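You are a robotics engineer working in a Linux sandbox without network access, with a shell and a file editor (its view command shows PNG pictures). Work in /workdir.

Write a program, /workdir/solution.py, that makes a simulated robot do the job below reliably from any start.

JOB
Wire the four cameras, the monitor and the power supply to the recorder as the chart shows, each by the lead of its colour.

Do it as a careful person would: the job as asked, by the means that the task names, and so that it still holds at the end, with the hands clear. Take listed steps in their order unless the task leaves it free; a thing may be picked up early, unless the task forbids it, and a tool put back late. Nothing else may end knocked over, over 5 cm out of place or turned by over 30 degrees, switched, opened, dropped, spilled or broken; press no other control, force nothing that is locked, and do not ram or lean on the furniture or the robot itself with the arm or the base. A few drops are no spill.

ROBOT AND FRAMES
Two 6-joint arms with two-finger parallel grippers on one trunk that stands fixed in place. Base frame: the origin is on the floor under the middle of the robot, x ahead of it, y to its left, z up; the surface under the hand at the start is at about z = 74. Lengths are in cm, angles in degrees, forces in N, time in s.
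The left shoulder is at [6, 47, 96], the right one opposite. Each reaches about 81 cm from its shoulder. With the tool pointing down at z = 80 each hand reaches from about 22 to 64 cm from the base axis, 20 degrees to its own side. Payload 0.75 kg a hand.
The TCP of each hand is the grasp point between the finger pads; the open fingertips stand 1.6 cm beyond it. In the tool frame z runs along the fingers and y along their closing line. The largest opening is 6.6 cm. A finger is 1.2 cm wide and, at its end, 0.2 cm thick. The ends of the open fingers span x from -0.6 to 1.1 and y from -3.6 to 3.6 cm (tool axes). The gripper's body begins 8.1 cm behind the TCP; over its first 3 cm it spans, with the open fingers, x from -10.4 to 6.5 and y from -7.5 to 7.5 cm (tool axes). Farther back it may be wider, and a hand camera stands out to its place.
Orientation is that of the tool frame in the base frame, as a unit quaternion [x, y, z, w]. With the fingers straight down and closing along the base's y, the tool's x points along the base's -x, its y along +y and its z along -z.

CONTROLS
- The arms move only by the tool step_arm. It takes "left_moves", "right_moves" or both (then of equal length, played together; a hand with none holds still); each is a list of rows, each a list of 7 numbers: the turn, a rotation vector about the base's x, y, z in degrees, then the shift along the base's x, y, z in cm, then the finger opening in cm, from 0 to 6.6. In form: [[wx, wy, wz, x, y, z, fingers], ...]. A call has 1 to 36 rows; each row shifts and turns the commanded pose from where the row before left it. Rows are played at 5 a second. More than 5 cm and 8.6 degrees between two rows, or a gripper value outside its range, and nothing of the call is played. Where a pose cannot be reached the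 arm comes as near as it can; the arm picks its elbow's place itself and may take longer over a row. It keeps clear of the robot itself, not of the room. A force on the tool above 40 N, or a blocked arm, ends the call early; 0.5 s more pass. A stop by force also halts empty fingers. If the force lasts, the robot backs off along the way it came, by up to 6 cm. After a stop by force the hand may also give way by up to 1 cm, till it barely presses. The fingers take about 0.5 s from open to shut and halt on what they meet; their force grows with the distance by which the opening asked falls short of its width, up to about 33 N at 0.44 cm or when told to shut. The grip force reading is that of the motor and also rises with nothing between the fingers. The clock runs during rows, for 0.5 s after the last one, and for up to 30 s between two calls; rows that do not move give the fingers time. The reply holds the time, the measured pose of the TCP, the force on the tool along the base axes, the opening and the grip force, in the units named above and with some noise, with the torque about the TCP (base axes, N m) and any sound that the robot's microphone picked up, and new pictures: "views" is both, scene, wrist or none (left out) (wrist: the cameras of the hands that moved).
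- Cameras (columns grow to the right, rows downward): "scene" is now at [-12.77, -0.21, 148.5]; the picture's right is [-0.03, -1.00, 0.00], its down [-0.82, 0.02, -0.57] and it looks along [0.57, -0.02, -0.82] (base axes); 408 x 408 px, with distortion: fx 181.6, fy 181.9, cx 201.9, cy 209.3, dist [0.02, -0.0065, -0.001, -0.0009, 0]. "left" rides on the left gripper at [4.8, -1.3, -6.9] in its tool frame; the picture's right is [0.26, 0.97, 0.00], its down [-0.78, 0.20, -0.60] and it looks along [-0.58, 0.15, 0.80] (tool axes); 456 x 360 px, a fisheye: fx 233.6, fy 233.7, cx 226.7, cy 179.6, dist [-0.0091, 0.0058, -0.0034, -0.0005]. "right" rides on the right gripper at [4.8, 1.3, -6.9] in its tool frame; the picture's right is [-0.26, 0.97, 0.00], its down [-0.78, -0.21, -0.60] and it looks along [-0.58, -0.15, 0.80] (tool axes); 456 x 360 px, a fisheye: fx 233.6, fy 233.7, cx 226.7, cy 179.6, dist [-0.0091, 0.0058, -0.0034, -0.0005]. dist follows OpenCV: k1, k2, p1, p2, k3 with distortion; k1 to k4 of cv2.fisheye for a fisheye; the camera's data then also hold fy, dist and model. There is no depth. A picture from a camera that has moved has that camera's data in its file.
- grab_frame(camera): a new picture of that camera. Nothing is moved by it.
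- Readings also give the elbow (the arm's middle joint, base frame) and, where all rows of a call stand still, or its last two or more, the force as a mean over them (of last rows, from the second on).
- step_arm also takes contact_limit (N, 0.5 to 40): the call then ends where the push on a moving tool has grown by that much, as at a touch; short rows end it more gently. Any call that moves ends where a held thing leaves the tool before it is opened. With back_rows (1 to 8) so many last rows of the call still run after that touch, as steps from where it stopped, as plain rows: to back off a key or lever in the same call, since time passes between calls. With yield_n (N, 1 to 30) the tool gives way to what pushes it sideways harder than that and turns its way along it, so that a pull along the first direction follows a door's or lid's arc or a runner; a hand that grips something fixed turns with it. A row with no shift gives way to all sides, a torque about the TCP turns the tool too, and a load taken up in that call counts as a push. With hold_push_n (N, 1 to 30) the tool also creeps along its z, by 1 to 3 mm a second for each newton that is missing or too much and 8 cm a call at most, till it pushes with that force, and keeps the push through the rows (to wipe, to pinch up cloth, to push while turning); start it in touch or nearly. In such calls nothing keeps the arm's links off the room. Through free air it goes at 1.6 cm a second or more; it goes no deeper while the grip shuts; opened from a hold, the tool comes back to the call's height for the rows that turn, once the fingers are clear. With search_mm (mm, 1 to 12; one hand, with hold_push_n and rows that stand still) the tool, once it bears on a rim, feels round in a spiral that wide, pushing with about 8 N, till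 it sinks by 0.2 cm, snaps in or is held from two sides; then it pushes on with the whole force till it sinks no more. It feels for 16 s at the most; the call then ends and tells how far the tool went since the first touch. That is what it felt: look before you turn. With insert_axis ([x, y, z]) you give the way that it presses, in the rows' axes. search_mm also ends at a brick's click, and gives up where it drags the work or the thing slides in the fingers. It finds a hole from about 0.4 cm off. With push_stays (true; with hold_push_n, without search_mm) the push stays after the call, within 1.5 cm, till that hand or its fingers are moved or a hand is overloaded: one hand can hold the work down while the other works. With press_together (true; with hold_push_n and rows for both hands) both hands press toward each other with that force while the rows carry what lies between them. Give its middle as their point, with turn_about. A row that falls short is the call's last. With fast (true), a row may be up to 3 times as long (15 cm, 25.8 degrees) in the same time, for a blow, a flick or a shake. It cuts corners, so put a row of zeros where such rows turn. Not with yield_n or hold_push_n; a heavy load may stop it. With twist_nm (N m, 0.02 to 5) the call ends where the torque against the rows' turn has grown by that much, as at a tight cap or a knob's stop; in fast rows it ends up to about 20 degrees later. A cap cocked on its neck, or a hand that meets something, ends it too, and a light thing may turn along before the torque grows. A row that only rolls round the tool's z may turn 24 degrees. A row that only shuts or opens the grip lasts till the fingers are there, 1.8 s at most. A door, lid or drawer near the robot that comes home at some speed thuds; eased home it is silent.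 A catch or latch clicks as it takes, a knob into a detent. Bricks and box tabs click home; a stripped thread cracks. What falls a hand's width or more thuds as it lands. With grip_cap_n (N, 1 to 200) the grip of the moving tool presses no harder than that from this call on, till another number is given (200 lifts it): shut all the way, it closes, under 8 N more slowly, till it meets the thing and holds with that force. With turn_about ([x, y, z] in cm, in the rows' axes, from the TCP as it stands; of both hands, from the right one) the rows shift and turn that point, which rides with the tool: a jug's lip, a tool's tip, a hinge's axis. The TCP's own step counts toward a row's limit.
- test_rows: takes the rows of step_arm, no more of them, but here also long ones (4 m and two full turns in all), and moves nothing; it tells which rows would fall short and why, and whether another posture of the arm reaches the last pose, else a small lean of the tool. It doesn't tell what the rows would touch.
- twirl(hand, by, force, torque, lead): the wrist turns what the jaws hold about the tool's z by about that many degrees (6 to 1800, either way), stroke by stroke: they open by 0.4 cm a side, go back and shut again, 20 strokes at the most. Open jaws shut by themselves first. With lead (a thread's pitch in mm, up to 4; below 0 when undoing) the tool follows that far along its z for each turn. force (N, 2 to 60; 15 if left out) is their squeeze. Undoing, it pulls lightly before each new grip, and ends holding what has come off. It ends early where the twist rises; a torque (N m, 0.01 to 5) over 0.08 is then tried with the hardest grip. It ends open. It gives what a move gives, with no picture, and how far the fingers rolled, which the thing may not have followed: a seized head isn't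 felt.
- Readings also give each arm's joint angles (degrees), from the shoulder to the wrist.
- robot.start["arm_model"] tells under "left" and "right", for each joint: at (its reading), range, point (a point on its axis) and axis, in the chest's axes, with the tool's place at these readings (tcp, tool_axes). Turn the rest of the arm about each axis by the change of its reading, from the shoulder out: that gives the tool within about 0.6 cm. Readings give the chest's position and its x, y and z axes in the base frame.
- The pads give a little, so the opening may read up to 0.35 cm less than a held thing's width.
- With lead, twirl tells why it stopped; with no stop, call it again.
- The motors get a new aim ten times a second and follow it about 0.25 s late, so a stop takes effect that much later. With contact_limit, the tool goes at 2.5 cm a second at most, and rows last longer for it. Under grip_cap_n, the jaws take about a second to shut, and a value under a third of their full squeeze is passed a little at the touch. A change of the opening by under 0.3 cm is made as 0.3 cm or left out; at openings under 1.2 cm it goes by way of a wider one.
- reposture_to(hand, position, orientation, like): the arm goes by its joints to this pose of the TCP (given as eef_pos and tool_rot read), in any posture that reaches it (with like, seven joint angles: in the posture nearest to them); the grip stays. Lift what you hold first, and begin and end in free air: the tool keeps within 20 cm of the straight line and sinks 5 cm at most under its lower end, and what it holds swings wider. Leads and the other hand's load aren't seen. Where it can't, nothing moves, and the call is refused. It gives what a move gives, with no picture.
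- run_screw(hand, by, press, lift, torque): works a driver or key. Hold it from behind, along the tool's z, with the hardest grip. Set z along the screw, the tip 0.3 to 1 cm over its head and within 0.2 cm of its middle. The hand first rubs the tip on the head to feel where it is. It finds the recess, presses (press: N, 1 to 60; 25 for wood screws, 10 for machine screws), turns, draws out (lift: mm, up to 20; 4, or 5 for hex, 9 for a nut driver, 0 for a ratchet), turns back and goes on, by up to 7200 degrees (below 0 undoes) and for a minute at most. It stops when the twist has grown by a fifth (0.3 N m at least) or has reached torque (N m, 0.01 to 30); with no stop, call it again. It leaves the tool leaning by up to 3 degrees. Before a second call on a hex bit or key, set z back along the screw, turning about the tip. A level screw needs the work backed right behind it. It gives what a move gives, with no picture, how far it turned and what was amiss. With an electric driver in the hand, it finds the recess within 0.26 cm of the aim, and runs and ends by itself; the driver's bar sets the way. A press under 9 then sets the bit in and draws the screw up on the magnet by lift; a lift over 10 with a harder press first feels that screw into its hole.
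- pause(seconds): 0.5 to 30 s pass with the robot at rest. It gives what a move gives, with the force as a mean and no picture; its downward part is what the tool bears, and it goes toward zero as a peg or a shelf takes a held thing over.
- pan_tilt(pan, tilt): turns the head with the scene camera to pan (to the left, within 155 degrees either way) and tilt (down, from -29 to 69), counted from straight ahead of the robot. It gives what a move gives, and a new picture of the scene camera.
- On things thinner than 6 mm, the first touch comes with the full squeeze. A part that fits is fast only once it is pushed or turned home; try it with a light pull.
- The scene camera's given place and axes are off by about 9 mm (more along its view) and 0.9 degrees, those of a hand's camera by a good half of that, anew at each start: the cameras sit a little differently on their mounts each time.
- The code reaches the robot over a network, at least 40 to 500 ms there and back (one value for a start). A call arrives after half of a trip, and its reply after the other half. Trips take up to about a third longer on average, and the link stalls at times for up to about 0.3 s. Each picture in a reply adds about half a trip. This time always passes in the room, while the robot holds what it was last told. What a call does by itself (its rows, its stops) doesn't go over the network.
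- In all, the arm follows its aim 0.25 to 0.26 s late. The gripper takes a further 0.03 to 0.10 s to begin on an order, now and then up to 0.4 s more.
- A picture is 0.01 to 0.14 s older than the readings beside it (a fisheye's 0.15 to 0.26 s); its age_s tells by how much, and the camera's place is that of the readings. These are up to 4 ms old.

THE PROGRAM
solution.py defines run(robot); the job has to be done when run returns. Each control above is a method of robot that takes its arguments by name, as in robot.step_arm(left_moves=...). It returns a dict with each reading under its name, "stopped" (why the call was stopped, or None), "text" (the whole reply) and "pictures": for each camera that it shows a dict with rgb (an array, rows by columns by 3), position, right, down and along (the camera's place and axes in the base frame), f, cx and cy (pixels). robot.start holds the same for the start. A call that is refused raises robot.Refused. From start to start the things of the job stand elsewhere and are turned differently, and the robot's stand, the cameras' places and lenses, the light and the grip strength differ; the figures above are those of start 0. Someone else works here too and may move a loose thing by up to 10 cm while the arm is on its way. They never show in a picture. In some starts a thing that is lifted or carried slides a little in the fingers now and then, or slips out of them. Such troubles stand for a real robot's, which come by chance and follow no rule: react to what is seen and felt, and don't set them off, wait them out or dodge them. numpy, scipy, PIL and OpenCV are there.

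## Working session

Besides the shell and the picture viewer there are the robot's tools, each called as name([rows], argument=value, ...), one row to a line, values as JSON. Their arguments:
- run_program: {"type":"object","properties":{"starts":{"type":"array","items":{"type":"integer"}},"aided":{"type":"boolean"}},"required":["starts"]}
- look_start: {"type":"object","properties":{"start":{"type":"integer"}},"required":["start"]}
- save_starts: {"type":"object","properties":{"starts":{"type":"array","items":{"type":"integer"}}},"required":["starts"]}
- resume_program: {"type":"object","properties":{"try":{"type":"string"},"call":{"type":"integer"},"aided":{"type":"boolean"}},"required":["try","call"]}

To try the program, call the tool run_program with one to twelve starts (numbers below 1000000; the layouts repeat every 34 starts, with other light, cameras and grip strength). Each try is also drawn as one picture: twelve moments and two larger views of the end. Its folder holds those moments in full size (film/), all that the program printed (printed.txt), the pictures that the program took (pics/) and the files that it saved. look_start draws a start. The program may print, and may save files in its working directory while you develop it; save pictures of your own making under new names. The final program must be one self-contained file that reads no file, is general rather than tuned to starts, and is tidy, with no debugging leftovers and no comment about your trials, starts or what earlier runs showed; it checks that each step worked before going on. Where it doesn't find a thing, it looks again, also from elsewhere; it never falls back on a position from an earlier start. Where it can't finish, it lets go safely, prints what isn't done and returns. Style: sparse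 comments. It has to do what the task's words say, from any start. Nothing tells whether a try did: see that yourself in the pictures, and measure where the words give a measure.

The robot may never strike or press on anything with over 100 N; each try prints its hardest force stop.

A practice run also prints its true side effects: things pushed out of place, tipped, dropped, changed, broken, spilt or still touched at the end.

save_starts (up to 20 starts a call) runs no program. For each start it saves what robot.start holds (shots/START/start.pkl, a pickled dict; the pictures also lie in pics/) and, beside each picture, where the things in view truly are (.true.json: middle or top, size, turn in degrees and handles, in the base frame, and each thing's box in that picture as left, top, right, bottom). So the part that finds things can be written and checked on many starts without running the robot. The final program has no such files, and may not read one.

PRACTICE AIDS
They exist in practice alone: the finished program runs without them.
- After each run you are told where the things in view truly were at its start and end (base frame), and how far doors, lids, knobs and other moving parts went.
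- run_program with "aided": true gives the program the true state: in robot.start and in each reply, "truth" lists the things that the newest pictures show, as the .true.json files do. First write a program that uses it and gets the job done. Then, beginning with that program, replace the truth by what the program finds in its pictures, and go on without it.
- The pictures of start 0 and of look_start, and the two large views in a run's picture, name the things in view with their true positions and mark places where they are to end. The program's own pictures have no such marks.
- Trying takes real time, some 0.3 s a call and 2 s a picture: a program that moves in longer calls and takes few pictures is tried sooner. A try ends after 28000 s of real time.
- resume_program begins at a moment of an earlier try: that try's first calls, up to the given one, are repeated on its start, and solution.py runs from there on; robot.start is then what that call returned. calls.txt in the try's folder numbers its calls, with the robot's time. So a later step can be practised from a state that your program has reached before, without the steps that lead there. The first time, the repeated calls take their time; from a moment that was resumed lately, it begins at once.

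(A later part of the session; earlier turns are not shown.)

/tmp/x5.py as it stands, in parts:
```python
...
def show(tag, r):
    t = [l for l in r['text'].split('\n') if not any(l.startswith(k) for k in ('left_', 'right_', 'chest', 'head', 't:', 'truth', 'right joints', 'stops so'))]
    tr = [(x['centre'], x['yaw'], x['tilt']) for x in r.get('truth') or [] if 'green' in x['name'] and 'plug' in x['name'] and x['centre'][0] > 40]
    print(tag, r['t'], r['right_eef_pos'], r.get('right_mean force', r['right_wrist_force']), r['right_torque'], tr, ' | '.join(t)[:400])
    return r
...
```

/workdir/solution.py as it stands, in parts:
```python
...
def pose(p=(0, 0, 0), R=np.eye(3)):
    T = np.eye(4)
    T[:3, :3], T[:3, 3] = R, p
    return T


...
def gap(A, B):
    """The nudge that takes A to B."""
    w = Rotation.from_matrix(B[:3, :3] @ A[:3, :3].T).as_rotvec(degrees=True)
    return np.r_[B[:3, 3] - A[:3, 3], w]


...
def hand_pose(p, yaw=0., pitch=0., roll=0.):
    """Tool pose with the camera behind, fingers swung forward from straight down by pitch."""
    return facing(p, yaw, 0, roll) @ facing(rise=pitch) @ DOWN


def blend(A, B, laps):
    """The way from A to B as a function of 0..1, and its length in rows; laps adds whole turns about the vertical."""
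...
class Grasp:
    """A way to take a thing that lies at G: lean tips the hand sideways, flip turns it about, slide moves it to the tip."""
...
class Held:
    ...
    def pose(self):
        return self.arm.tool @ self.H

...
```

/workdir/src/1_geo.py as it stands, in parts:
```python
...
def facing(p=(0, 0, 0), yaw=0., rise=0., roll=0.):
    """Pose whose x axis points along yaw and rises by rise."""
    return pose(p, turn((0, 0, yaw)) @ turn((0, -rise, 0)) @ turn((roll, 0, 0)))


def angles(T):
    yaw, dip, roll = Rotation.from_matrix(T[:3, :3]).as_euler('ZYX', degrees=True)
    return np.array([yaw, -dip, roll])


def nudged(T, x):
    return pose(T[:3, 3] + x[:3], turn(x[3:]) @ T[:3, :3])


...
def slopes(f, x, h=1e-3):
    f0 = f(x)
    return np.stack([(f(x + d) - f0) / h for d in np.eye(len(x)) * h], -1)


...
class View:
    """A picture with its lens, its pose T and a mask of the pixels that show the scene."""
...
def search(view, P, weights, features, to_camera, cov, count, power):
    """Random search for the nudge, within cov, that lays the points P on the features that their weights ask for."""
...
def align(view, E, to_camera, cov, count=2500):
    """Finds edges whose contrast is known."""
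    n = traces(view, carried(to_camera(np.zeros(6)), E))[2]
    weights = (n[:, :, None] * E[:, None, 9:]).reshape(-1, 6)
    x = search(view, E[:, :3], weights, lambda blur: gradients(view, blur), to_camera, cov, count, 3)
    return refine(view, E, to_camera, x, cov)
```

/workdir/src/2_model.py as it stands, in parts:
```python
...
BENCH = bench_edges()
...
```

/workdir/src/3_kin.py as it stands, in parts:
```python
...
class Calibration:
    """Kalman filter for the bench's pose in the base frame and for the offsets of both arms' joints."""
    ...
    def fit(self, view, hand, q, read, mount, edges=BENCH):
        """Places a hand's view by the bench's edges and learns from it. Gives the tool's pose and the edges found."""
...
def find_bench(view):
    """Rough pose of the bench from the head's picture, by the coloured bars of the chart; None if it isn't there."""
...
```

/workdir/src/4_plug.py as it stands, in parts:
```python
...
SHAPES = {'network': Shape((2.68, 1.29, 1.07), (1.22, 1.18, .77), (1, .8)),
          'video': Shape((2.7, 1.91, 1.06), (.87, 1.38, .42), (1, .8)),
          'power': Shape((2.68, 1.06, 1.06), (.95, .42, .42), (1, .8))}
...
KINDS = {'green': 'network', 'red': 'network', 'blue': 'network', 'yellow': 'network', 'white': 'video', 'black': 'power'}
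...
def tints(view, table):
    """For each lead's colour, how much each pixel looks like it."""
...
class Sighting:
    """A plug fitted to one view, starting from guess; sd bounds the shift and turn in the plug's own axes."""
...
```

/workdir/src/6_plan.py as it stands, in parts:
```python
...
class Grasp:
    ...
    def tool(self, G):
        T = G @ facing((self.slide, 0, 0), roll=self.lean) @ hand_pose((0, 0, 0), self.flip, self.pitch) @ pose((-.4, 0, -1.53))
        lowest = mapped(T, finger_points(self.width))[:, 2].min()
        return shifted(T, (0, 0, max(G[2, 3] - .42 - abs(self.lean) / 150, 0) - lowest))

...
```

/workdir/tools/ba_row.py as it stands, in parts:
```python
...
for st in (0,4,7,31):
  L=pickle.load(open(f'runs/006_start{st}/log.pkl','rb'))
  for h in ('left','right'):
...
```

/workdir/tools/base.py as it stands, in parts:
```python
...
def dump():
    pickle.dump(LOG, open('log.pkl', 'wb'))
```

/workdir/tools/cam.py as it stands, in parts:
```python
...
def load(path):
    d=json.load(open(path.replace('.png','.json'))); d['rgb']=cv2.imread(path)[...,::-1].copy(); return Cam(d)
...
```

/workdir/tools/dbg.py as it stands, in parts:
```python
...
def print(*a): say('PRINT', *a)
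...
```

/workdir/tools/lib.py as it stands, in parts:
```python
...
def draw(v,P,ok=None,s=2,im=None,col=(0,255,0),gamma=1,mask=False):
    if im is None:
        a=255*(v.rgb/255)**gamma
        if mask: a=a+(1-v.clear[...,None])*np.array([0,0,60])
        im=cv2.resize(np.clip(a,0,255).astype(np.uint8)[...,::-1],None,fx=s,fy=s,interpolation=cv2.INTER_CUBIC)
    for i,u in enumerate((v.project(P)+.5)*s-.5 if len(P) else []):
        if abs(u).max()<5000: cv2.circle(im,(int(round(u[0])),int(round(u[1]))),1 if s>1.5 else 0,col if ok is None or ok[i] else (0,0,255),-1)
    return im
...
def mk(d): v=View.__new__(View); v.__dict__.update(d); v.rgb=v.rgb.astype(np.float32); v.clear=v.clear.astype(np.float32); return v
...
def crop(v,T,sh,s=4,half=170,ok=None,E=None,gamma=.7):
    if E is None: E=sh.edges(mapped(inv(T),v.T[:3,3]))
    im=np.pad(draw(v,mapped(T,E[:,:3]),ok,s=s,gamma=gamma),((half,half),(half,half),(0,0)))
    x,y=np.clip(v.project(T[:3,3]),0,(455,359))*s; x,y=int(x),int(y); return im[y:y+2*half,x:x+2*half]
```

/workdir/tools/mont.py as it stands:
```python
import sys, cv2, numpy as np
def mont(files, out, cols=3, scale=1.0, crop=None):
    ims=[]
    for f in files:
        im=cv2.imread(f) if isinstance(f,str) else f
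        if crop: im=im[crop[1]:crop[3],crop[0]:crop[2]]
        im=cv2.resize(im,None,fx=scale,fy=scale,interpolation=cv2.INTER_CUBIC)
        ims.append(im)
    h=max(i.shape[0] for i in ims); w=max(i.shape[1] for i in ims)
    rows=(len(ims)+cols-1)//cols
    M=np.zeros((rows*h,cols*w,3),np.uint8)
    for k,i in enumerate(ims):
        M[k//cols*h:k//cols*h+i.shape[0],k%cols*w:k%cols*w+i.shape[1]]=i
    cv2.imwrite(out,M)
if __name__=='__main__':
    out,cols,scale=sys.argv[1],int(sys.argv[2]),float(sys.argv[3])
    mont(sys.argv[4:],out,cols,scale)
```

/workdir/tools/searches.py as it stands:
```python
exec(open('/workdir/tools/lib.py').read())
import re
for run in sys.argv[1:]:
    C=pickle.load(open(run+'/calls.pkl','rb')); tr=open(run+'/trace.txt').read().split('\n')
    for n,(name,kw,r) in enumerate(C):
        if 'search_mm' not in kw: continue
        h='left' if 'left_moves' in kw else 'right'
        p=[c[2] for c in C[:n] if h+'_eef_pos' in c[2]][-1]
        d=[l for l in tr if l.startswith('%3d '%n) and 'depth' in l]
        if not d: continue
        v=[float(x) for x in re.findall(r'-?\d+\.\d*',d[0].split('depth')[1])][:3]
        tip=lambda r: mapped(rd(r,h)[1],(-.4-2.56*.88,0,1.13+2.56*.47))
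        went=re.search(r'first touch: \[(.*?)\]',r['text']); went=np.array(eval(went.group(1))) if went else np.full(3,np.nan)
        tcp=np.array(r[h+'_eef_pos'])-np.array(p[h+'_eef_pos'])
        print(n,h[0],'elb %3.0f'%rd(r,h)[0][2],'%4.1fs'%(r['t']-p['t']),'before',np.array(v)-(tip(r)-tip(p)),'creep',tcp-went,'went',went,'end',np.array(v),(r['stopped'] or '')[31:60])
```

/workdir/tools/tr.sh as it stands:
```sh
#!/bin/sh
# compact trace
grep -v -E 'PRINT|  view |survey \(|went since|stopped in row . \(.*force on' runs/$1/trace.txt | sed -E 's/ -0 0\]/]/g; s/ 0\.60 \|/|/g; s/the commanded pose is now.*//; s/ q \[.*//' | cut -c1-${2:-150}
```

```bash
cd /workdir && cat > tools/show.py <<'EOF'
# show.py RUN "view numbers" [full]
exec(open('/workdir/tools/lib.py').read())
L=pickle.load(open('runs/'+sys.argv[1]+'/log.pkl','rb')); idx=eval(sys.argv[2]); ims=[]; full=len(sys.argv)>3
for i in idx:
    e=L[i]; v=mk(e['view'])
    if e['fits'] and not full:
        c,g,sd,T,sc=max(e['fits'],key=lambda f:f[4]); im=crop(v,T,SHAPES[KINDS[c]],3,150)[::-1,::-1].copy()
    else: im=draw(v,[],s=float(sys.argv[3]) if full else .66,gamma=.8)[::-1,::-1].copy()
    cv2.putText(im,f'{i} n{e["n"]}',(3,14),0,.5,(0,255,255)); ims.append(im)
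mont(ims,'v/a.png',max(1,int(1500//ims[0].shape[1])))
EOF
grep -E '^(17[3-9]|18[0-4]) ' runs/015_start13/trace.txt | cut -c1-150; python3 tools/show.py 015_start13 'range(50,56)' 1.05
```

```text
173    0   view 45 left [-14.85 14.01 16.80 | 0 -10 0] edges 118 bias [ 0.03 -0.01 -0.03  0.02  0.09  0.25]
173    0 survey (-12.02 13.61) -> 
173    0 find (blue CH 3) -> [-14.20 10.75 0.60 | 70 -0 0]
173    0 direct (blue [-14.20 10.75 0.60 | 70 -0 0] CH 3) -> (0.02 <left p28 l0 f0 s0.0 o2.6>)
175    0   view 46 left [-14.60 10.04 7.13 | 69 29 0] edges 32 bias [ 0.03 -0.12 -0.06  0.01 -0.03 -0.18]
175    0     fit blue [-14.23 10.60 0.71 | 75 -3 -3] score 0.95 (m 0.92 f 1.00 s 0.00 sur 1) true [-14.3  11.2   0.6] 76 0
177    0   view 47 left [-14.63 10.59 3.59 | 75 29 -0] edges 0 bias [0. 0. 0. 0. 0. 0.]
177    0     fit blue [-14.26 10.75 0.69 | 76 -2 0] score 0.97 (m 0.96 f 1.00 s 0.00 sur 1) true [-14.3  11.2   0.6] 76 0
180  379 pick (blue [-14.20 10.75 0.60 | 70 -0 0] <left p28 l0 f0 s0.0 o2.6>) -> (held 1.29 ())
182    0   view 48 left [-6.09 -1.78 4.65 | 0 26 1] edges 35 bias [ 0.09 -0.04  0.03  0.01  0.27 -0.08]
182    0     fit blue [-5.57 -1.77 3.23 | 1 1 1] score 0.77 (m 0.56 f 1.00 s 0.01 sur 1) true [-5.4 -1.5  3. ] 0 26
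184    0   view 49 left [-3.80 -2.07 5.13 | -1 26 -0] edges 55 bias [ 0.06 -0.03  0.03  0.06  0.23 -0.04]
184    0     fit blue [-3.24 -2.07 3.66 | 1 1 1] score 0.82 (m 0.67 f 1.00 s 0.02 sur 1) true [-3.1 -1.8  3.5] -2 25
```

View /workdir/v/a.png

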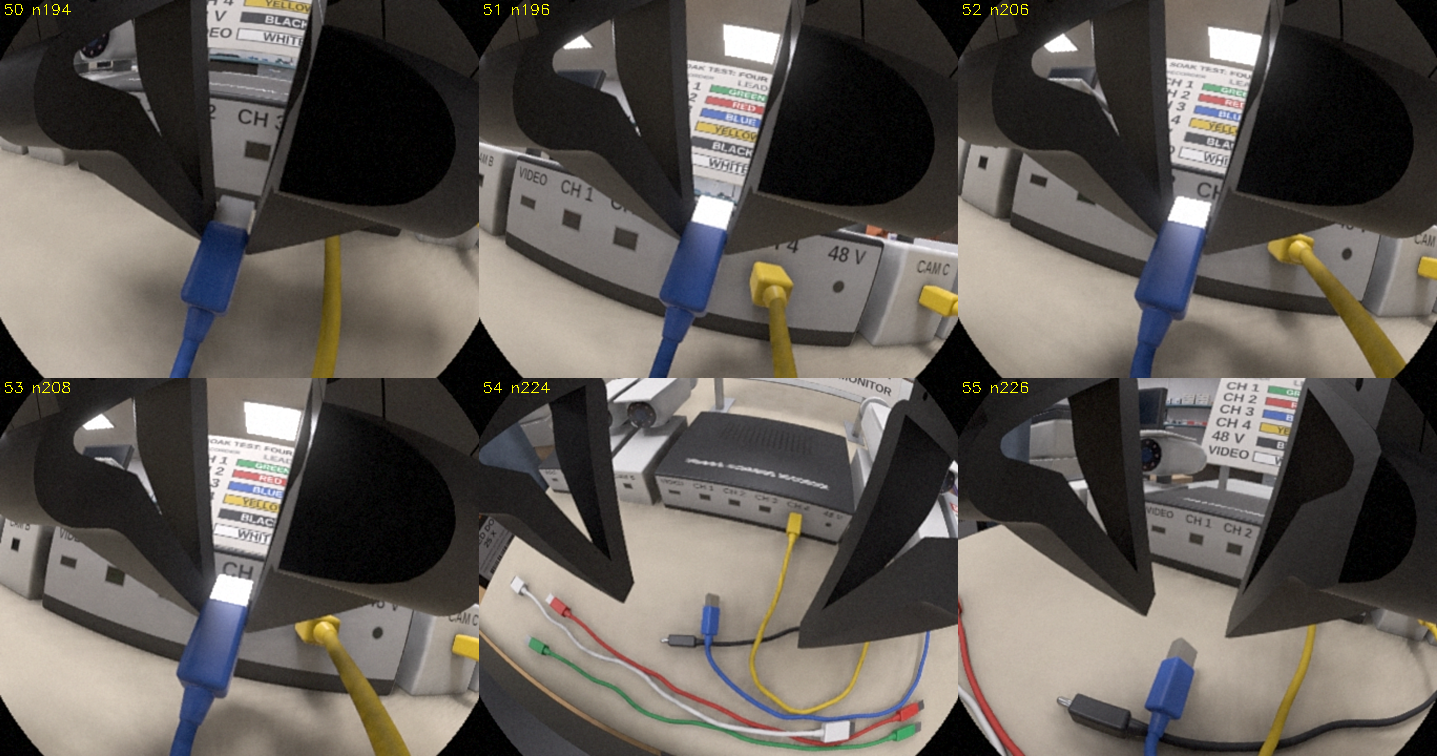

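```bash
cd /workdir && cat > /tmp/t3.py <<'EOF'
exec(open('/workdir/tools/lib.py').read())
L=pickle.load(open('runs/015_start13/log.pkl','rb')); ims=[]
def V(e):
    v=mk(e['view']); v.tints=tints(v,v.table); return v
for i in (48,49):
    e=L[i]; v=V(e); c,g,sd,T,sc=e['fits'][0]
    for r in (-15,0,12,24,36):
        S=Sighting(v,c,g@facing(rise=r),(.3,.1,.25,2,7,2)); print(i,r,np.r_[S.T[:3,3],angles(S.T)],'%.2f m%.2f f%.2f s%.2f'%(S.score,S.match,S.filled,S.spilt),np.sqrt(np.diag(S.cov)))
        ims.append(crop(v,S.T,SHAPES[KINDS[c]],3,150,ok=S.agree,E=S.edges)[::-1,::-1].copy())
mont(ims,'v/a.png',5)
C=pickle.load(open('runs/015_start13/calls.pkl','rb'))
for n in range(176,183):
    name,kw,r=C[n]; print(n,name,len(kw.get('left_moves',[])),r.get('left_eef_pos'),r.get('left_grip_width'),r.get('left_grip_force'),r.get('left_wrist_force'))
EOF
python3 /tmp/t3.py
```

```text
48 -15 [ -5.64  -1.79   3.49   3.18 -16.93   1.09] 0.68 m0.50 f1.00 s0.13 [0.21 0.04 0.07 1.58 0.52 1.19]
48 0 [-5.63 -1.78  3.16  2.29  7.87  0.83] 0.78 m0.59 f1.00 s0.00 [0.12 0.03 0.08 1.53 1.13 0.74]
48 12 [-5.61 -1.8   3.07  1.16 19.45  0.23] 0.86 m0.76 f1.00 s0.00 [0.06 0.02 0.07 1.38 0.91 0.52]
48 24 [-5.58 -1.79  3.04  1.04 19.82  0.19] 0.87 m0.76 f1.00 s0.00 [0.05 0.02 0.09 1.42 0.93 0.47]
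48 36 [-5.46 -1.77  2.88  0.76 24.5  -0.22] 0.90 m0.86 f1.00 s0.00 [0.03 0.02 0.08 1.47 1.08 0.5 ]
49 -15 [-3.18 -2.08  3.8   1.41 -8.72  0.11] 0.66 m0.43 f1.00 s0.11 [0.12 0.03 0.11 1.56 5.18 0.9 ]
49 0 [-3.23 -2.07  3.65  1.11  1.24  0.49] 0.82 m0.67 f1.00 s0.02 [0.08 0.02 0.06 1.45 0.85 0.68]
49 12 [-3.17 -2.08  3.35 -0.76 22.54  0.06] 0.89 m0.83 f1.00 s0.00 [0.06 0.02 0.07 1.37 1.05 0.54]
49 24 [-3.16 -2.08  3.33 -0.87 23.41 -0.01] 0.93 m0.90 f1.00 s0.00 [0.04 0.02 0.07 1.41 1.05 0.49]
49 36 [-3.15 -2.08  3.31 -0.84 24.49  0.09] 0.93 m0.93 f1.00 s0.00 [0.02 0.02 0.08 1.51 1.   0.47]
176 step_arm 4 [30.79, 19.8, 77.94] 2.85 0.0 [-3.5, 4.6, 3.6]
177 grab_frame 0 None None None None
178 step_arm 4 [31.2, 19.65, 76.15] 2.85 0.2 [-3.5, 4.3, 3.4]
179 step_arm 2 [31.22, 19.59, 76.19] 2.85 0.0 [-5.0, 8.1, 3.2]
180 step_arm 2 [31.16, 19.54, 76.2] 1.29 33.3 [-5.2, 7.4, 3.3]
181 step_arm 19 [39.49, 7.74, 78.64] 1.29 33.1 [-6.4, 7.8, 3.4]
182 grab_frame 0 None None None None
```

View /workdir/v/a.png

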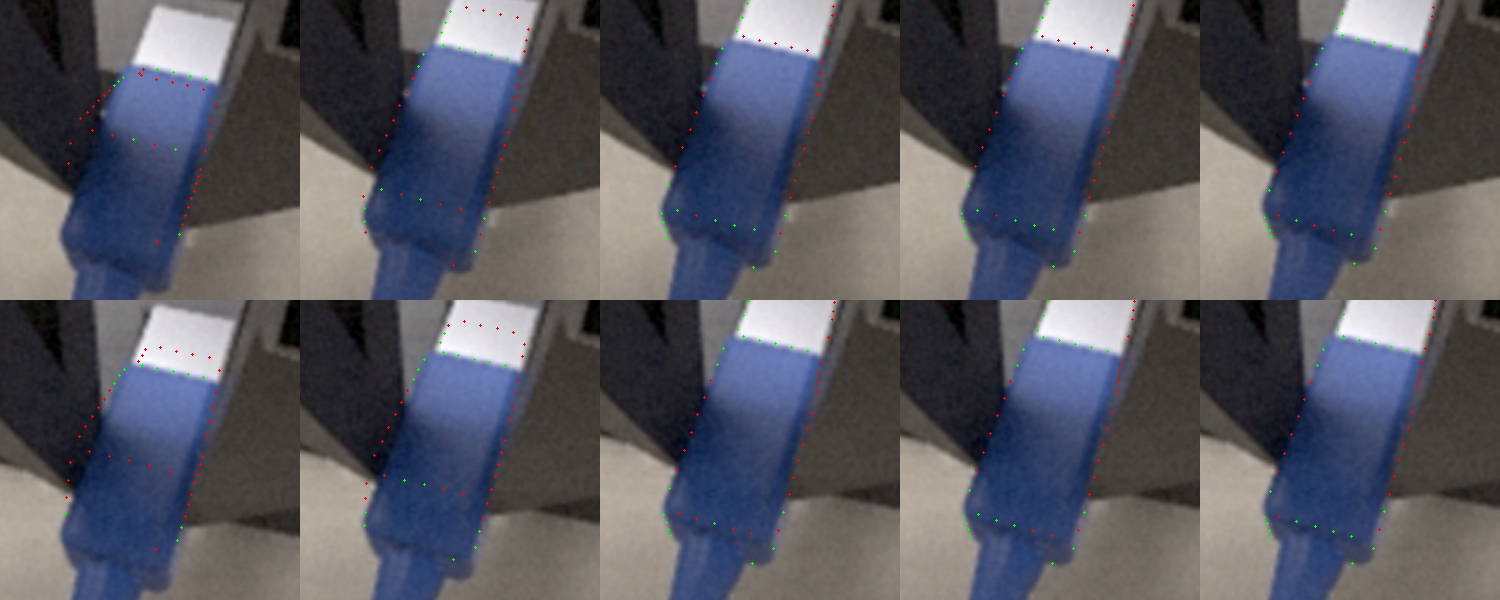

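```bash
cd /workdir && cat > /tmp/x6.py <<'EOF'

import pickle, re
def run(robot):
    s = robot.start; out = []
    read = pose(s['left_eef_pos'], Rotation.from_quat(s['left_tool_rot']).as_matrix())
    def probe(T, step, n):
        way, _, _ = blend(read, T, 0); P = [read] + [way(t) for t in (.25, .5, .75, 1)]
        rows = [[*map(float, gap(a, b)[3:]), *map(float, gap(a, b)[:3]), 3.] for a, b in zip(P, P[1:])] + [[0, 0, 0, *step, 3.]] * n
        return robot.test_rows(left_moves=rows)
    for y in (-2, 12, 24, 36):
        for yaw, pitch, lean in [(w, p, l) for w in (90, -90) for p in (5, 20, 35) for l in (0, 12, 24)] + [(0, -20, 0), (0, 0, 0), (0, 15, 0), (0, 30, 0), (45, 30, 0), (-45, 30, 0)]:
            G = facing((32, y, 74.57), yaw); g = Grasp(type('A', (), {'name': ''}), pitch, lean * np.sign(yaw))
            T = G @ facing(roll=g.lean) @ hand_pose((0, 0, 0), 0, pitch) @ pose((-.4, 0, -1.53))
            r = probe(T, (-.5, 0, 0), 32); out.append((y, yaw, pitch, lean, T, r['text']))
    pickle.dump(out, open('probe.pkl', 'wb')); print(out[0][5], out[5][5], [k for k in r if k not in s])
EOF
cat src/[1-6]*.py /tmp/x6.py > solution.py
```

```text
(no output)
```

run_program(starts=[13], aided=true)

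```text
start 13: the program ran to its end; ended at 6 s after 96 calls; force stops 0; side effects: none; picture: runs/016_start13/film.png
truly, at the start (base frame, cm): green network lead middle [22.5, 6.5, 74.3]; green network plug middle [21.4, 28.8, 74.6], turned 3.0 degrees; green network plug middle [23.9, -15.7, 74.6], turned -176.0 degrees; white video lead middle [26.6, 17.3, 74.4]; white video plug middle [27.4, 39.3, 74.6], turned -5.0 degrees; white video plug middle [29.5, -4.4, 74.7], turned -163.0 degrees; red network lead middle [27.3, 6.5, 74.3]; red network plug middle [27.4, 28.7, 74.6], turned 0.0 degrees; red network plug middle [27.1, -15.8, 74.6], turned 180.0 degrees; blue network lead middle [31.7, 5.7, 74.3]; blue network plug middle [32.1, 27.9, 74.6], turned -1.0 degrees; blue network plug middle [31.4, -16.6, 74.6], turned 179.0 degrees; black power lead middle [33.7, -3.7, 74.3]; black power plug middle [33.9, 18.3, 74.6], turned -1.0 degrees; black power plug middle [33.5, -25.8, 74.6], turned 179.0 degrees; yellow network lead middle [36.1, 16.0, 74.3]
truly, at the end (base frame, cm): green network lead middle [22.5, 6.5, 74.3]; green network plug middle [21.4, 28.8, 74.6], turned 3.0 degrees; green network plug middle [23.9, -15.7, 74.6], turned -176.0 degrees; white video lead middle [26.6, 17.3, 74.4]; white video plug middle [27.4, 39.3, 74.6], turned -5.0 degrees; white video plug middle [29.5, -4.4, 74.7], turned -163.0 degrees; red network lead middle [27.3, 6.5, 74.3]; red network plug middle [27.4, 28.7, 74.6], turned 0.0 degrees; red network plug middle [27.1, -15.8, 74.6], turned 180.0 degrees; blue network lead middle [31.7, 5.7, 74.3]; blue network plug middle [32.1, 27.9, 74.6], turned -1.0 degrees; blue network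 plug middle [31.4, -16.6, 74.6], turned 179.0 degrees; black power lead middle [33.7, -3.7, 74.3]; black power plug middle [33.9, 18.3, 74.6], turned -1.0 degrees; black power plug middle [33.5, -25.8, 74.6], turned 179.0 degrees; yellow network lead middle [36.1, 16.0, 74.3]
left hand would fall short: row 4, 5, 6, 7, 8, 20, 21, 22, 23, 24, 25, 26, 27, 28, 29, 30, 31, 32, 33, 34, 35, 36 (row 4: the arm would meet the other arm; short by 7.5 cm and 16.0 degrees; no clear posture reaches the last pose from here) left hand would fall short: row 3, 4, 5, 6, 7, 8, 9, 10, 11, 12, 13, 14, 15, 16, 17, 18, 19, 20, 21, 22, 23, 24, 25, 26, 27, 28, 29, 30, 31, 32, 33, 34, 35, 36 (row 3: the arm would meet the other arm; short by 7.1 cm and 16.0 degrees; no clear posture reaches the last pose from here) ['left hand would fall short']
```

```bash
cd /workdir && sed -i 's/^    s = robot.start; out = \[\]/    s = robot.start; out = []; robot.step_arm(right_moves=[[0, 0, 0, -.3, -2.5, 0, 6.6]] * 10, views="none")/' /tmp/x6.py && cat src/[1-6]*.py /tmp/x6.py > solution.py; sed -i 's/print(out\[0\].*/pass/' solution.py
```

```text
(no output)
```

run_program(starts=[13], aided=true)

```text
start 13: the program ran to its end; ended at 8 s after 97 calls; force stops 0; side effects: none; picture: runs/017_start13/film.png
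truly, at the start (base frame, cm): green network lead middle [22.5, 6.5, 74.3]; green network plug middle [21.4, 28.8, 74.6], turned 3.0 degrees; green network plug middle [23.9, -15.7, 74.6], turned -176.0 degrees; white video lead middle [26.6, 17.3, 74.4]; white video plug middle [27.4, 39.3, 74.6], turned -5.0 degrees; white video plug middle [29.5, -4.4, 74.7], turned -163.0 degrees; red network lead middle [27.3, 6.5, 74.3]; red network plug middle [27.4, 28.7, 74.6], turned 0.0 degrees; red network plug middle [27.1, -15.8, 74.6], turned 180.0 degrees; blue network lead middle [31.7, 5.7, 74.3]; blue network plug middle [32.1, 27.9, 74.6], turned -1.0 degrees; blue network plug middle [31.4, -16.6, 74.6], turned 179.0 degrees; black power lead middle [33.7, -3.7, 74.3]; black power plug middle [33.9, 18.3, 74.6], turned -1.0 degrees; black power plug middle [33.5, -25.8, 74.6], turned 179.0 degrees; yellow network lead middle [36.1, 16.0, 74.3]
truly, at the end (base frame, cm): green network lead middle [22.5, 6.5, 74.3]; green network plug middle [21.4, 28.8, 74.6], turned 3.0 degrees; green network plug middle [23.9, -15.7, 74.6], turned -176.0 degrees; white video lead middle [26.6, 17.3, 74.4]; white video plug middle [27.4, 39.3, 74.6], turned -5.0 degrees; white video plug middle [29.5, -4.4, 74.7], turned -163.0 degrees; red network lead middle [27.3, 6.5, 74.3]; red network plug middle [27.4, 28.7, 74.6], turned 0.0 degrees; red network plug middle [27.1, -15.8, 74.6], turned 180.0 degrees; blue network lead middle [31.7, 5.7, 74.3]; blue network plug middle [32.1, 27.9, 74.6], turned -1.0 degrees; blue network plug middle [31.4, -16.6, 74.6], turned 179.0 degrees; black power lead middle [33.7, -3.7, 74.3]; black power plug middle [33.9, 18.3, 74.6],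 turned -1.0 degrees; black power plug middle [33.5, -25.8, 74.6], turned 179.0 degrees; yellow network lead middle [36.1, 16.0, 74.3]
```

```bash
cd /workdir && cat > /tmp/t4.py <<'EOF'
exec(open('/workdir/tools/lib.py').read())
import re
O=pickle.load(open('runs/017_start13/probe.pkl','rb')); tab={}
for y,yaw,pitch,lean,T,t in O:
    m=re.search(r'short: row ([\d, ]+) \(row \d+: ([^;]*)',t)
    if m:
        rows=[int(x) for x in m.group(1).split(',')]; k=37
        while k-1 in rows: k-=1
        s='%.1f%s'%(32-.5*(k-5),'' if 'body' in m.group(2) and rows[0]==k else '?'+m.group(2)[-12:])
    else: s='ok'
    tab.setdefault((yaw,pitch,lean),[]).append(s)
for k,v in tab.items(): print(k,v)
EOF
python3 /tmp/t4.py
```

```text
(90, 5, 0) ['24.5', '24.5', '24.5', '24.5']
(90, 5, 12) ['22.0', '22.0', '22.0', '22.0']
(90, 5, 24) ['21.0?he shoulder)', '21.0', '21.0', '21.0']
(90, 20, 0) ['25.0?he shoulder)', '25.0', '25.0', '25.0']
(90, 20, 12) ['32.5?he shoulder)', '22.5', '22.5', '22.5']
(90, 20, 24) ['32.5?he shoulder)', '21.0', '21.0', '21.0']
(90, 35, 0) ['32.5?he shoulder)', '25.0', '25.0', '25.0']
(90, 35, 12) ['32.5?he shoulder)', '23.5', '23.5', '23.5']
(90, 35, 24) ['32.5?he shoulder)', '21.5', '21.5', '21.5']
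(-90, 5, 0) ['23.5', '23.5', '23.5', '23.5']
(-90, 5, 12) ['22.0', '22.0', '22.0', '22.0']
(-90, 5, 24) ['21.0', '21.0', '21.0', '21.0']
(-90, 20, 0) ['25.0', '25.0', '25.0', '25.0']
(-90, 20, 12) ['22.5', '22.5', '22.5', '22.5']
(-90, 20, 24) ['21.0', '21.0', '21.0', '21.0']
(-90, 35, 0) ['25.0', '25.0', '25.0', '25.0']
(-90, 35, 12) ['23.5', '23.5', '23.5', '23.5']
(-90, 35, 24) ['21.5', '21.5', '21.5', '21.5']
(0, -20, 0) ['18.0', '17.5', '17.5', '17.5']
(0, 0, 0) ['23.0', '23.0', '23.0', '23.0']
(0, 15, 0) ['26.0', '26.0', '26.0', '26.0']
(0, 30, 0) ['28.0', '28.0', '28.0', '28.0']
(45, 30, 0) ['27.5', '27.5', '27.5', '27.5']
(-45, 30, 0) ['27.5', '27.5', '27.5', '27.0']
```

```bash
cd /workdir && python3 - <<'EOF'
s=open('/tmp/x6.py').read()
s=s.replace('right_moves=[[0, 0, 0, -.3, -2.5, 0, 6.6]] * 10','left_moves=[[0, 0, 0, 0, 0, 0, 2.2]] * 10, right_moves=[[0, 0, 0, -.3, -2.5, 0, 6.6]] * 10').replace('3.]','2.2]')
s=s.replace('(-2, 12, 24, 36)','(24,)').replace("[(w, p, l) for w in (90, -90) for p in (5, 20, 35) for l in (0, 12, 24)]","[(w, p, l) for w in (90, -90, 60) for p in (-15, 5, 20, 35) for l in (0, 12, 24, 36)]").replace("(0, -20, 0), ","(0, -35, 0), (0, -20, 0), (0, -10, 0), (30, -20, 10), (45, -20, 15), ")
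s=s.replace("G = facing((32, y","G = facing((30, y").replace("(-.5, 0, 0), 32","(-.5, 0, 0), 32")
s=s.replace("print(out[0][5], out[5][5], [k for k in r if k not in s])","pass")
open('/tmp/x6.py','w').write(s)
EOF
cat src/[1-6]*.py /tmp/x6.py > solution.py; sed -i "s/017_/018_/; s/(32-/(30-/" /tmp/t4.py; sed -i "s/^for k,v in tab.items.*/print(' '.join('%s:%s'%(k,v[0]) for k,v in tab.items()))/" /tmp/t4.py
```

```text
(no output)
```

run_program(starts=[13], aided=true)

```text
start 13: the program ran to its end; ended at 6 s after 59 calls; force stops 0; side effects: none; picture: runs/018_start13/film.png
truly, at the start (base frame, cm): green network lead middle [22.5, 6.5, 74.3]; green network plug middle [21.4, 28.8, 74.6], turned 3.0 degrees; green network plug middle [23.9, -15.7, 74.6], turned -176.0 degrees; white video lead middle [26.6, 17.3, 74.4]; white video plug middle [27.4, 39.3, 74.6], turned -5.0 degrees; white video plug middle [29.5, -4.4, 74.7], turned -163.0 degrees; red network lead middle [27.3, 6.5, 74.3]; red network plug middle [27.4, 28.7, 74.6], turned 0.0 degrees; red network plug middle [27.1, -15.8, 74.6], turned 180.0 degrees; blue network lead middle [31.7, 5.7, 74.3]; blue network plug middle [32.1, 27.9, 74.6], turned -1.0 degrees; blue network plug middle [31.4, -16.6, 74.6], turned 179.0 degrees; black power lead middle [33.7, -3.7, 74.3]; black power plug middle [33.9, 18.3, 74.6], turned -1.0 degrees; black power plug middle [33.5, -25.8, 74.6], turned 179.0 degrees; yellow network lead middle [36.1, 16.0, 74.3]
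truly, at the end (base frame, cm): green network lead middle [22.5, 6.5, 74.3]; green network plug middle [21.4, 28.8, 74.6], turned 3.0 degrees; green network plug middle [23.9, -15.7, 74.6], turned -176.0 degrees; white video lead middle [26.6, 17.3, 74.4]; white video plug middle [27.4, 39.3, 74.6], turned -5.0 degrees; white video plug middle [29.5, -4.4, 74.7], turned -163.0 degrees; red network lead middle [27.3, 6.5, 74.3]; red network plug middle [27.4, 28.7, 74.6], turned 0.0 degrees; red network plug middle [27.1, -15.8, 74.6], turned 180.0 degrees; blue network lead middle [31.7, 5.7, 74.3]; blue network plug middle [32.1, 27.9, 74.6], turned -1.0 degrees; blue network plug middle [31.4, -16.6, 74.6], turned 179.0 degrees; black power lead middle [33.7, -3.7, 74.3]; black power plug middle [33.9, 18.3, 74.6], turned -1.0 degrees; black power plug middle [33.5, -25.8, 74.6], turned 179.0 degrees; yellow network lead middle [36.1, 16.0, 74.3]
```

```bash
cd /workdir && python3 /tmp/t4.py
```

```text
(90, -15, 0):25.0 (90, -15, 12):20.0 (90, -15, 24):19.0 (90, -15, 36):18.5 (90, 5, 0):22.5?robot's body (90, 5, 12):20.0 (90, 5, 24):19.0 (90, 5, 36):18.5 (90, 20, 0):25.0 (90, 20, 12):20.0 (90, 20, 24):19.0 (90, 20, 36):18.5 (90, 35, 0):25.0 (90, 35, 12):23.5 (90, 35, 24):21.0 (90, 35, 36):18.5 (-90, -15, 0):25.0 (-90, -15, 12):20.0 (-90, -15, 24):19.0 (-90, -15, 36):18.5 (-90, 5, 0):21.5 (-90, 5, 12):20.0 (-90, 5, 24):19.0 (-90, 5, 36):18.5 (-90, 20, 0):25.0 (-90, 20, 12):20.0 (-90, 20, 24):19.0 (-90, 20, 36):18.5 (-90, 35, 0):25.0 (-90, 35, 12):23.5 (-90, 35, 24):20.5 (-90, 35, 36):18.5 (60, -15, 0):23.0 (60, -15, 12):20.0 (60, -15, 24):18.5 (60, -15, 36):18.5 (60, 5, 0):23.0?robot's body (60, 5, 12):21.0 (60, 5, 24):20.0 (60, 5, 36):18.5 (60, 20, 0):26.5 (60,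 20, 12):22.0 (60, 20, 24):21.0 (60, 20, 36):20.0 (60, 35, 0):28.0 (60, 35, 12):26.0 (60, 35, 24):23.5 (60, 35, 36):21.0 (0, -35, 0):17.0 (0, -20, 0):18.0 (0, -10, 0):19.0 (30, -20, 10):19.0 (45, -20, 15):19.0 (0, 0, 0):23.0 (0, 15, 0):26.0 (0, 30, 0):28.0 (45, 30, 0):27.5 (-45, 30, 0):30.5?this posture
```

```bash
cd /workdir
cat > /tmp/t5.py <<'EOF'
exec(open('/workdir/tools/lib.py').read())
L=pickle.load(open('runs/015_start3/log.pkl','rb')); C=pickle.load(open('runs/015_start3/calls.pkl','rb')); s=C[0][2]
cal=Calibration(s,find_bench(View(s['pictures']['scene']))); ims=[]
for e in L:
    v=mk(e['view']); h=e['hand']; guess=cal.tool(h,e['q'],e['read'])
    J = slopes(lambda st: gap(guess, cal.tool(h, e['q'], e['read'], st)), cal.state); prior = J @ cal.cov @ J.T + cal.LOOSE
    to_camera = lambda x: inv(nudged(guess, x) @ e['mount'])
    for cnt in (2500,8000):
        x,cov,agree,shown=align(v,BENCH,to_camera,prior,cnt); print(h,cnt,x,agree.sum(),shown.sum(),round(x@inv(prior)@x,1),np.sqrt(np.diag(prior)))
    T,n=cal.fit(v,h,e['q'],e['read'],e['mount'])
    v.T=nudged(guess,x)@e['mount']; ims.append(draw(v,BENCH[shown,:3],agree[shown],s=1.08)[::-1,::-1].copy())
print(L[-1]['mount'])
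mont(ims[1:],'v/a.png',3)
EOF
python3 /tmp/t5.py
```

```text
left 2500 [-0.38  0.94 -0.03 -0.72  1.17 -0.62] 144 164 1.0 [2.1  2.17 1.29 3.61 3.18 4.51]
left 8000 [-0.37  0.94 -0.03 -0.72  1.17 -0.62] 144 164 1.0 [2.1  2.17 1.29 3.61 3.18 4.51]
left 2500 [-0.09 -0.07 -0.04 -0.08  0.06 -0.15] 179 185 0.2 [0.28 0.28 0.25 0.64 0.52 0.57]
left 8000 [-0.09 -0.07 -0.04 -0.08  0.06 -0.15] 179 185 0.2 [0.28 0.28 0.25 0.64 0.52 0.57]
left 2500 [-0.03  0.04 -0.17  0.29 -0.03  0.28] 99 107 1.5 [0.17 0.18 0.16 0.64 0.5  0.52]
left 8000 [-0.03  0.04 -0.17  0.29 -0.03  0.27] 99 107 1.4 [0.17 0.18 0.16 0.64 0.5  0.52]
right 2500 [-0.05 -0.35 -0.26 -2.06  0.58 -0.96] 118 124 0.9 [1.81 1.65 1.38 3.68 3.19 4.4 ]
right 8000 [-0.05 -0.36 -0.26 -2.06  0.58 -0.96] 118 124 0.9 [1.81 1.65 1.38 3.68 3.19 4.4 ]
right 2500 [-0.   -0.43 -0.25 -1.74  0.21 -1.21] 83 91 0.7 [1.83 1.84 1.57 3.86 2.77 4.53]
right 8000 [-0.   -0.43 -0.25 -1.74  0.21 -1.21] 83 91 0.7 [1.83 1.84 1.57 3.86 2.77 4.53]
right 2500 [-0.06 -0.42 -0.24 -1.85  0.63 -0.98] 114 123 0.7 [1.73 1.73 1.39 3.73 2.89 4.56]
right 8000 [-0.06 -0.42 -0.24 -1.84  0.63 -0.98] 114 123 0.7 [1.73 1.73 1.39 3.73 2.89 4.56]
right 2500 [-0.04 -0.38 -0.32 -2.17  0.58 -0.85] 87 90 0.8 [1.91 1.6  1.41 3.64 3.42 4.26]
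right 8000 [-0.04 -0.38 -0.31 -2.16  0.58 -0.85] 87 90 0.8 [1.91 1.6  1.41 3.64 3.42 4.26]
[[-0.25 -0.77 -0.58  4.37]
 [ 0.97 -0.2  -0.15  1.55]
 [ 0.   -0.6   0.8  -6.43]
 [ 0.    0.    0.    1.  ]]
```

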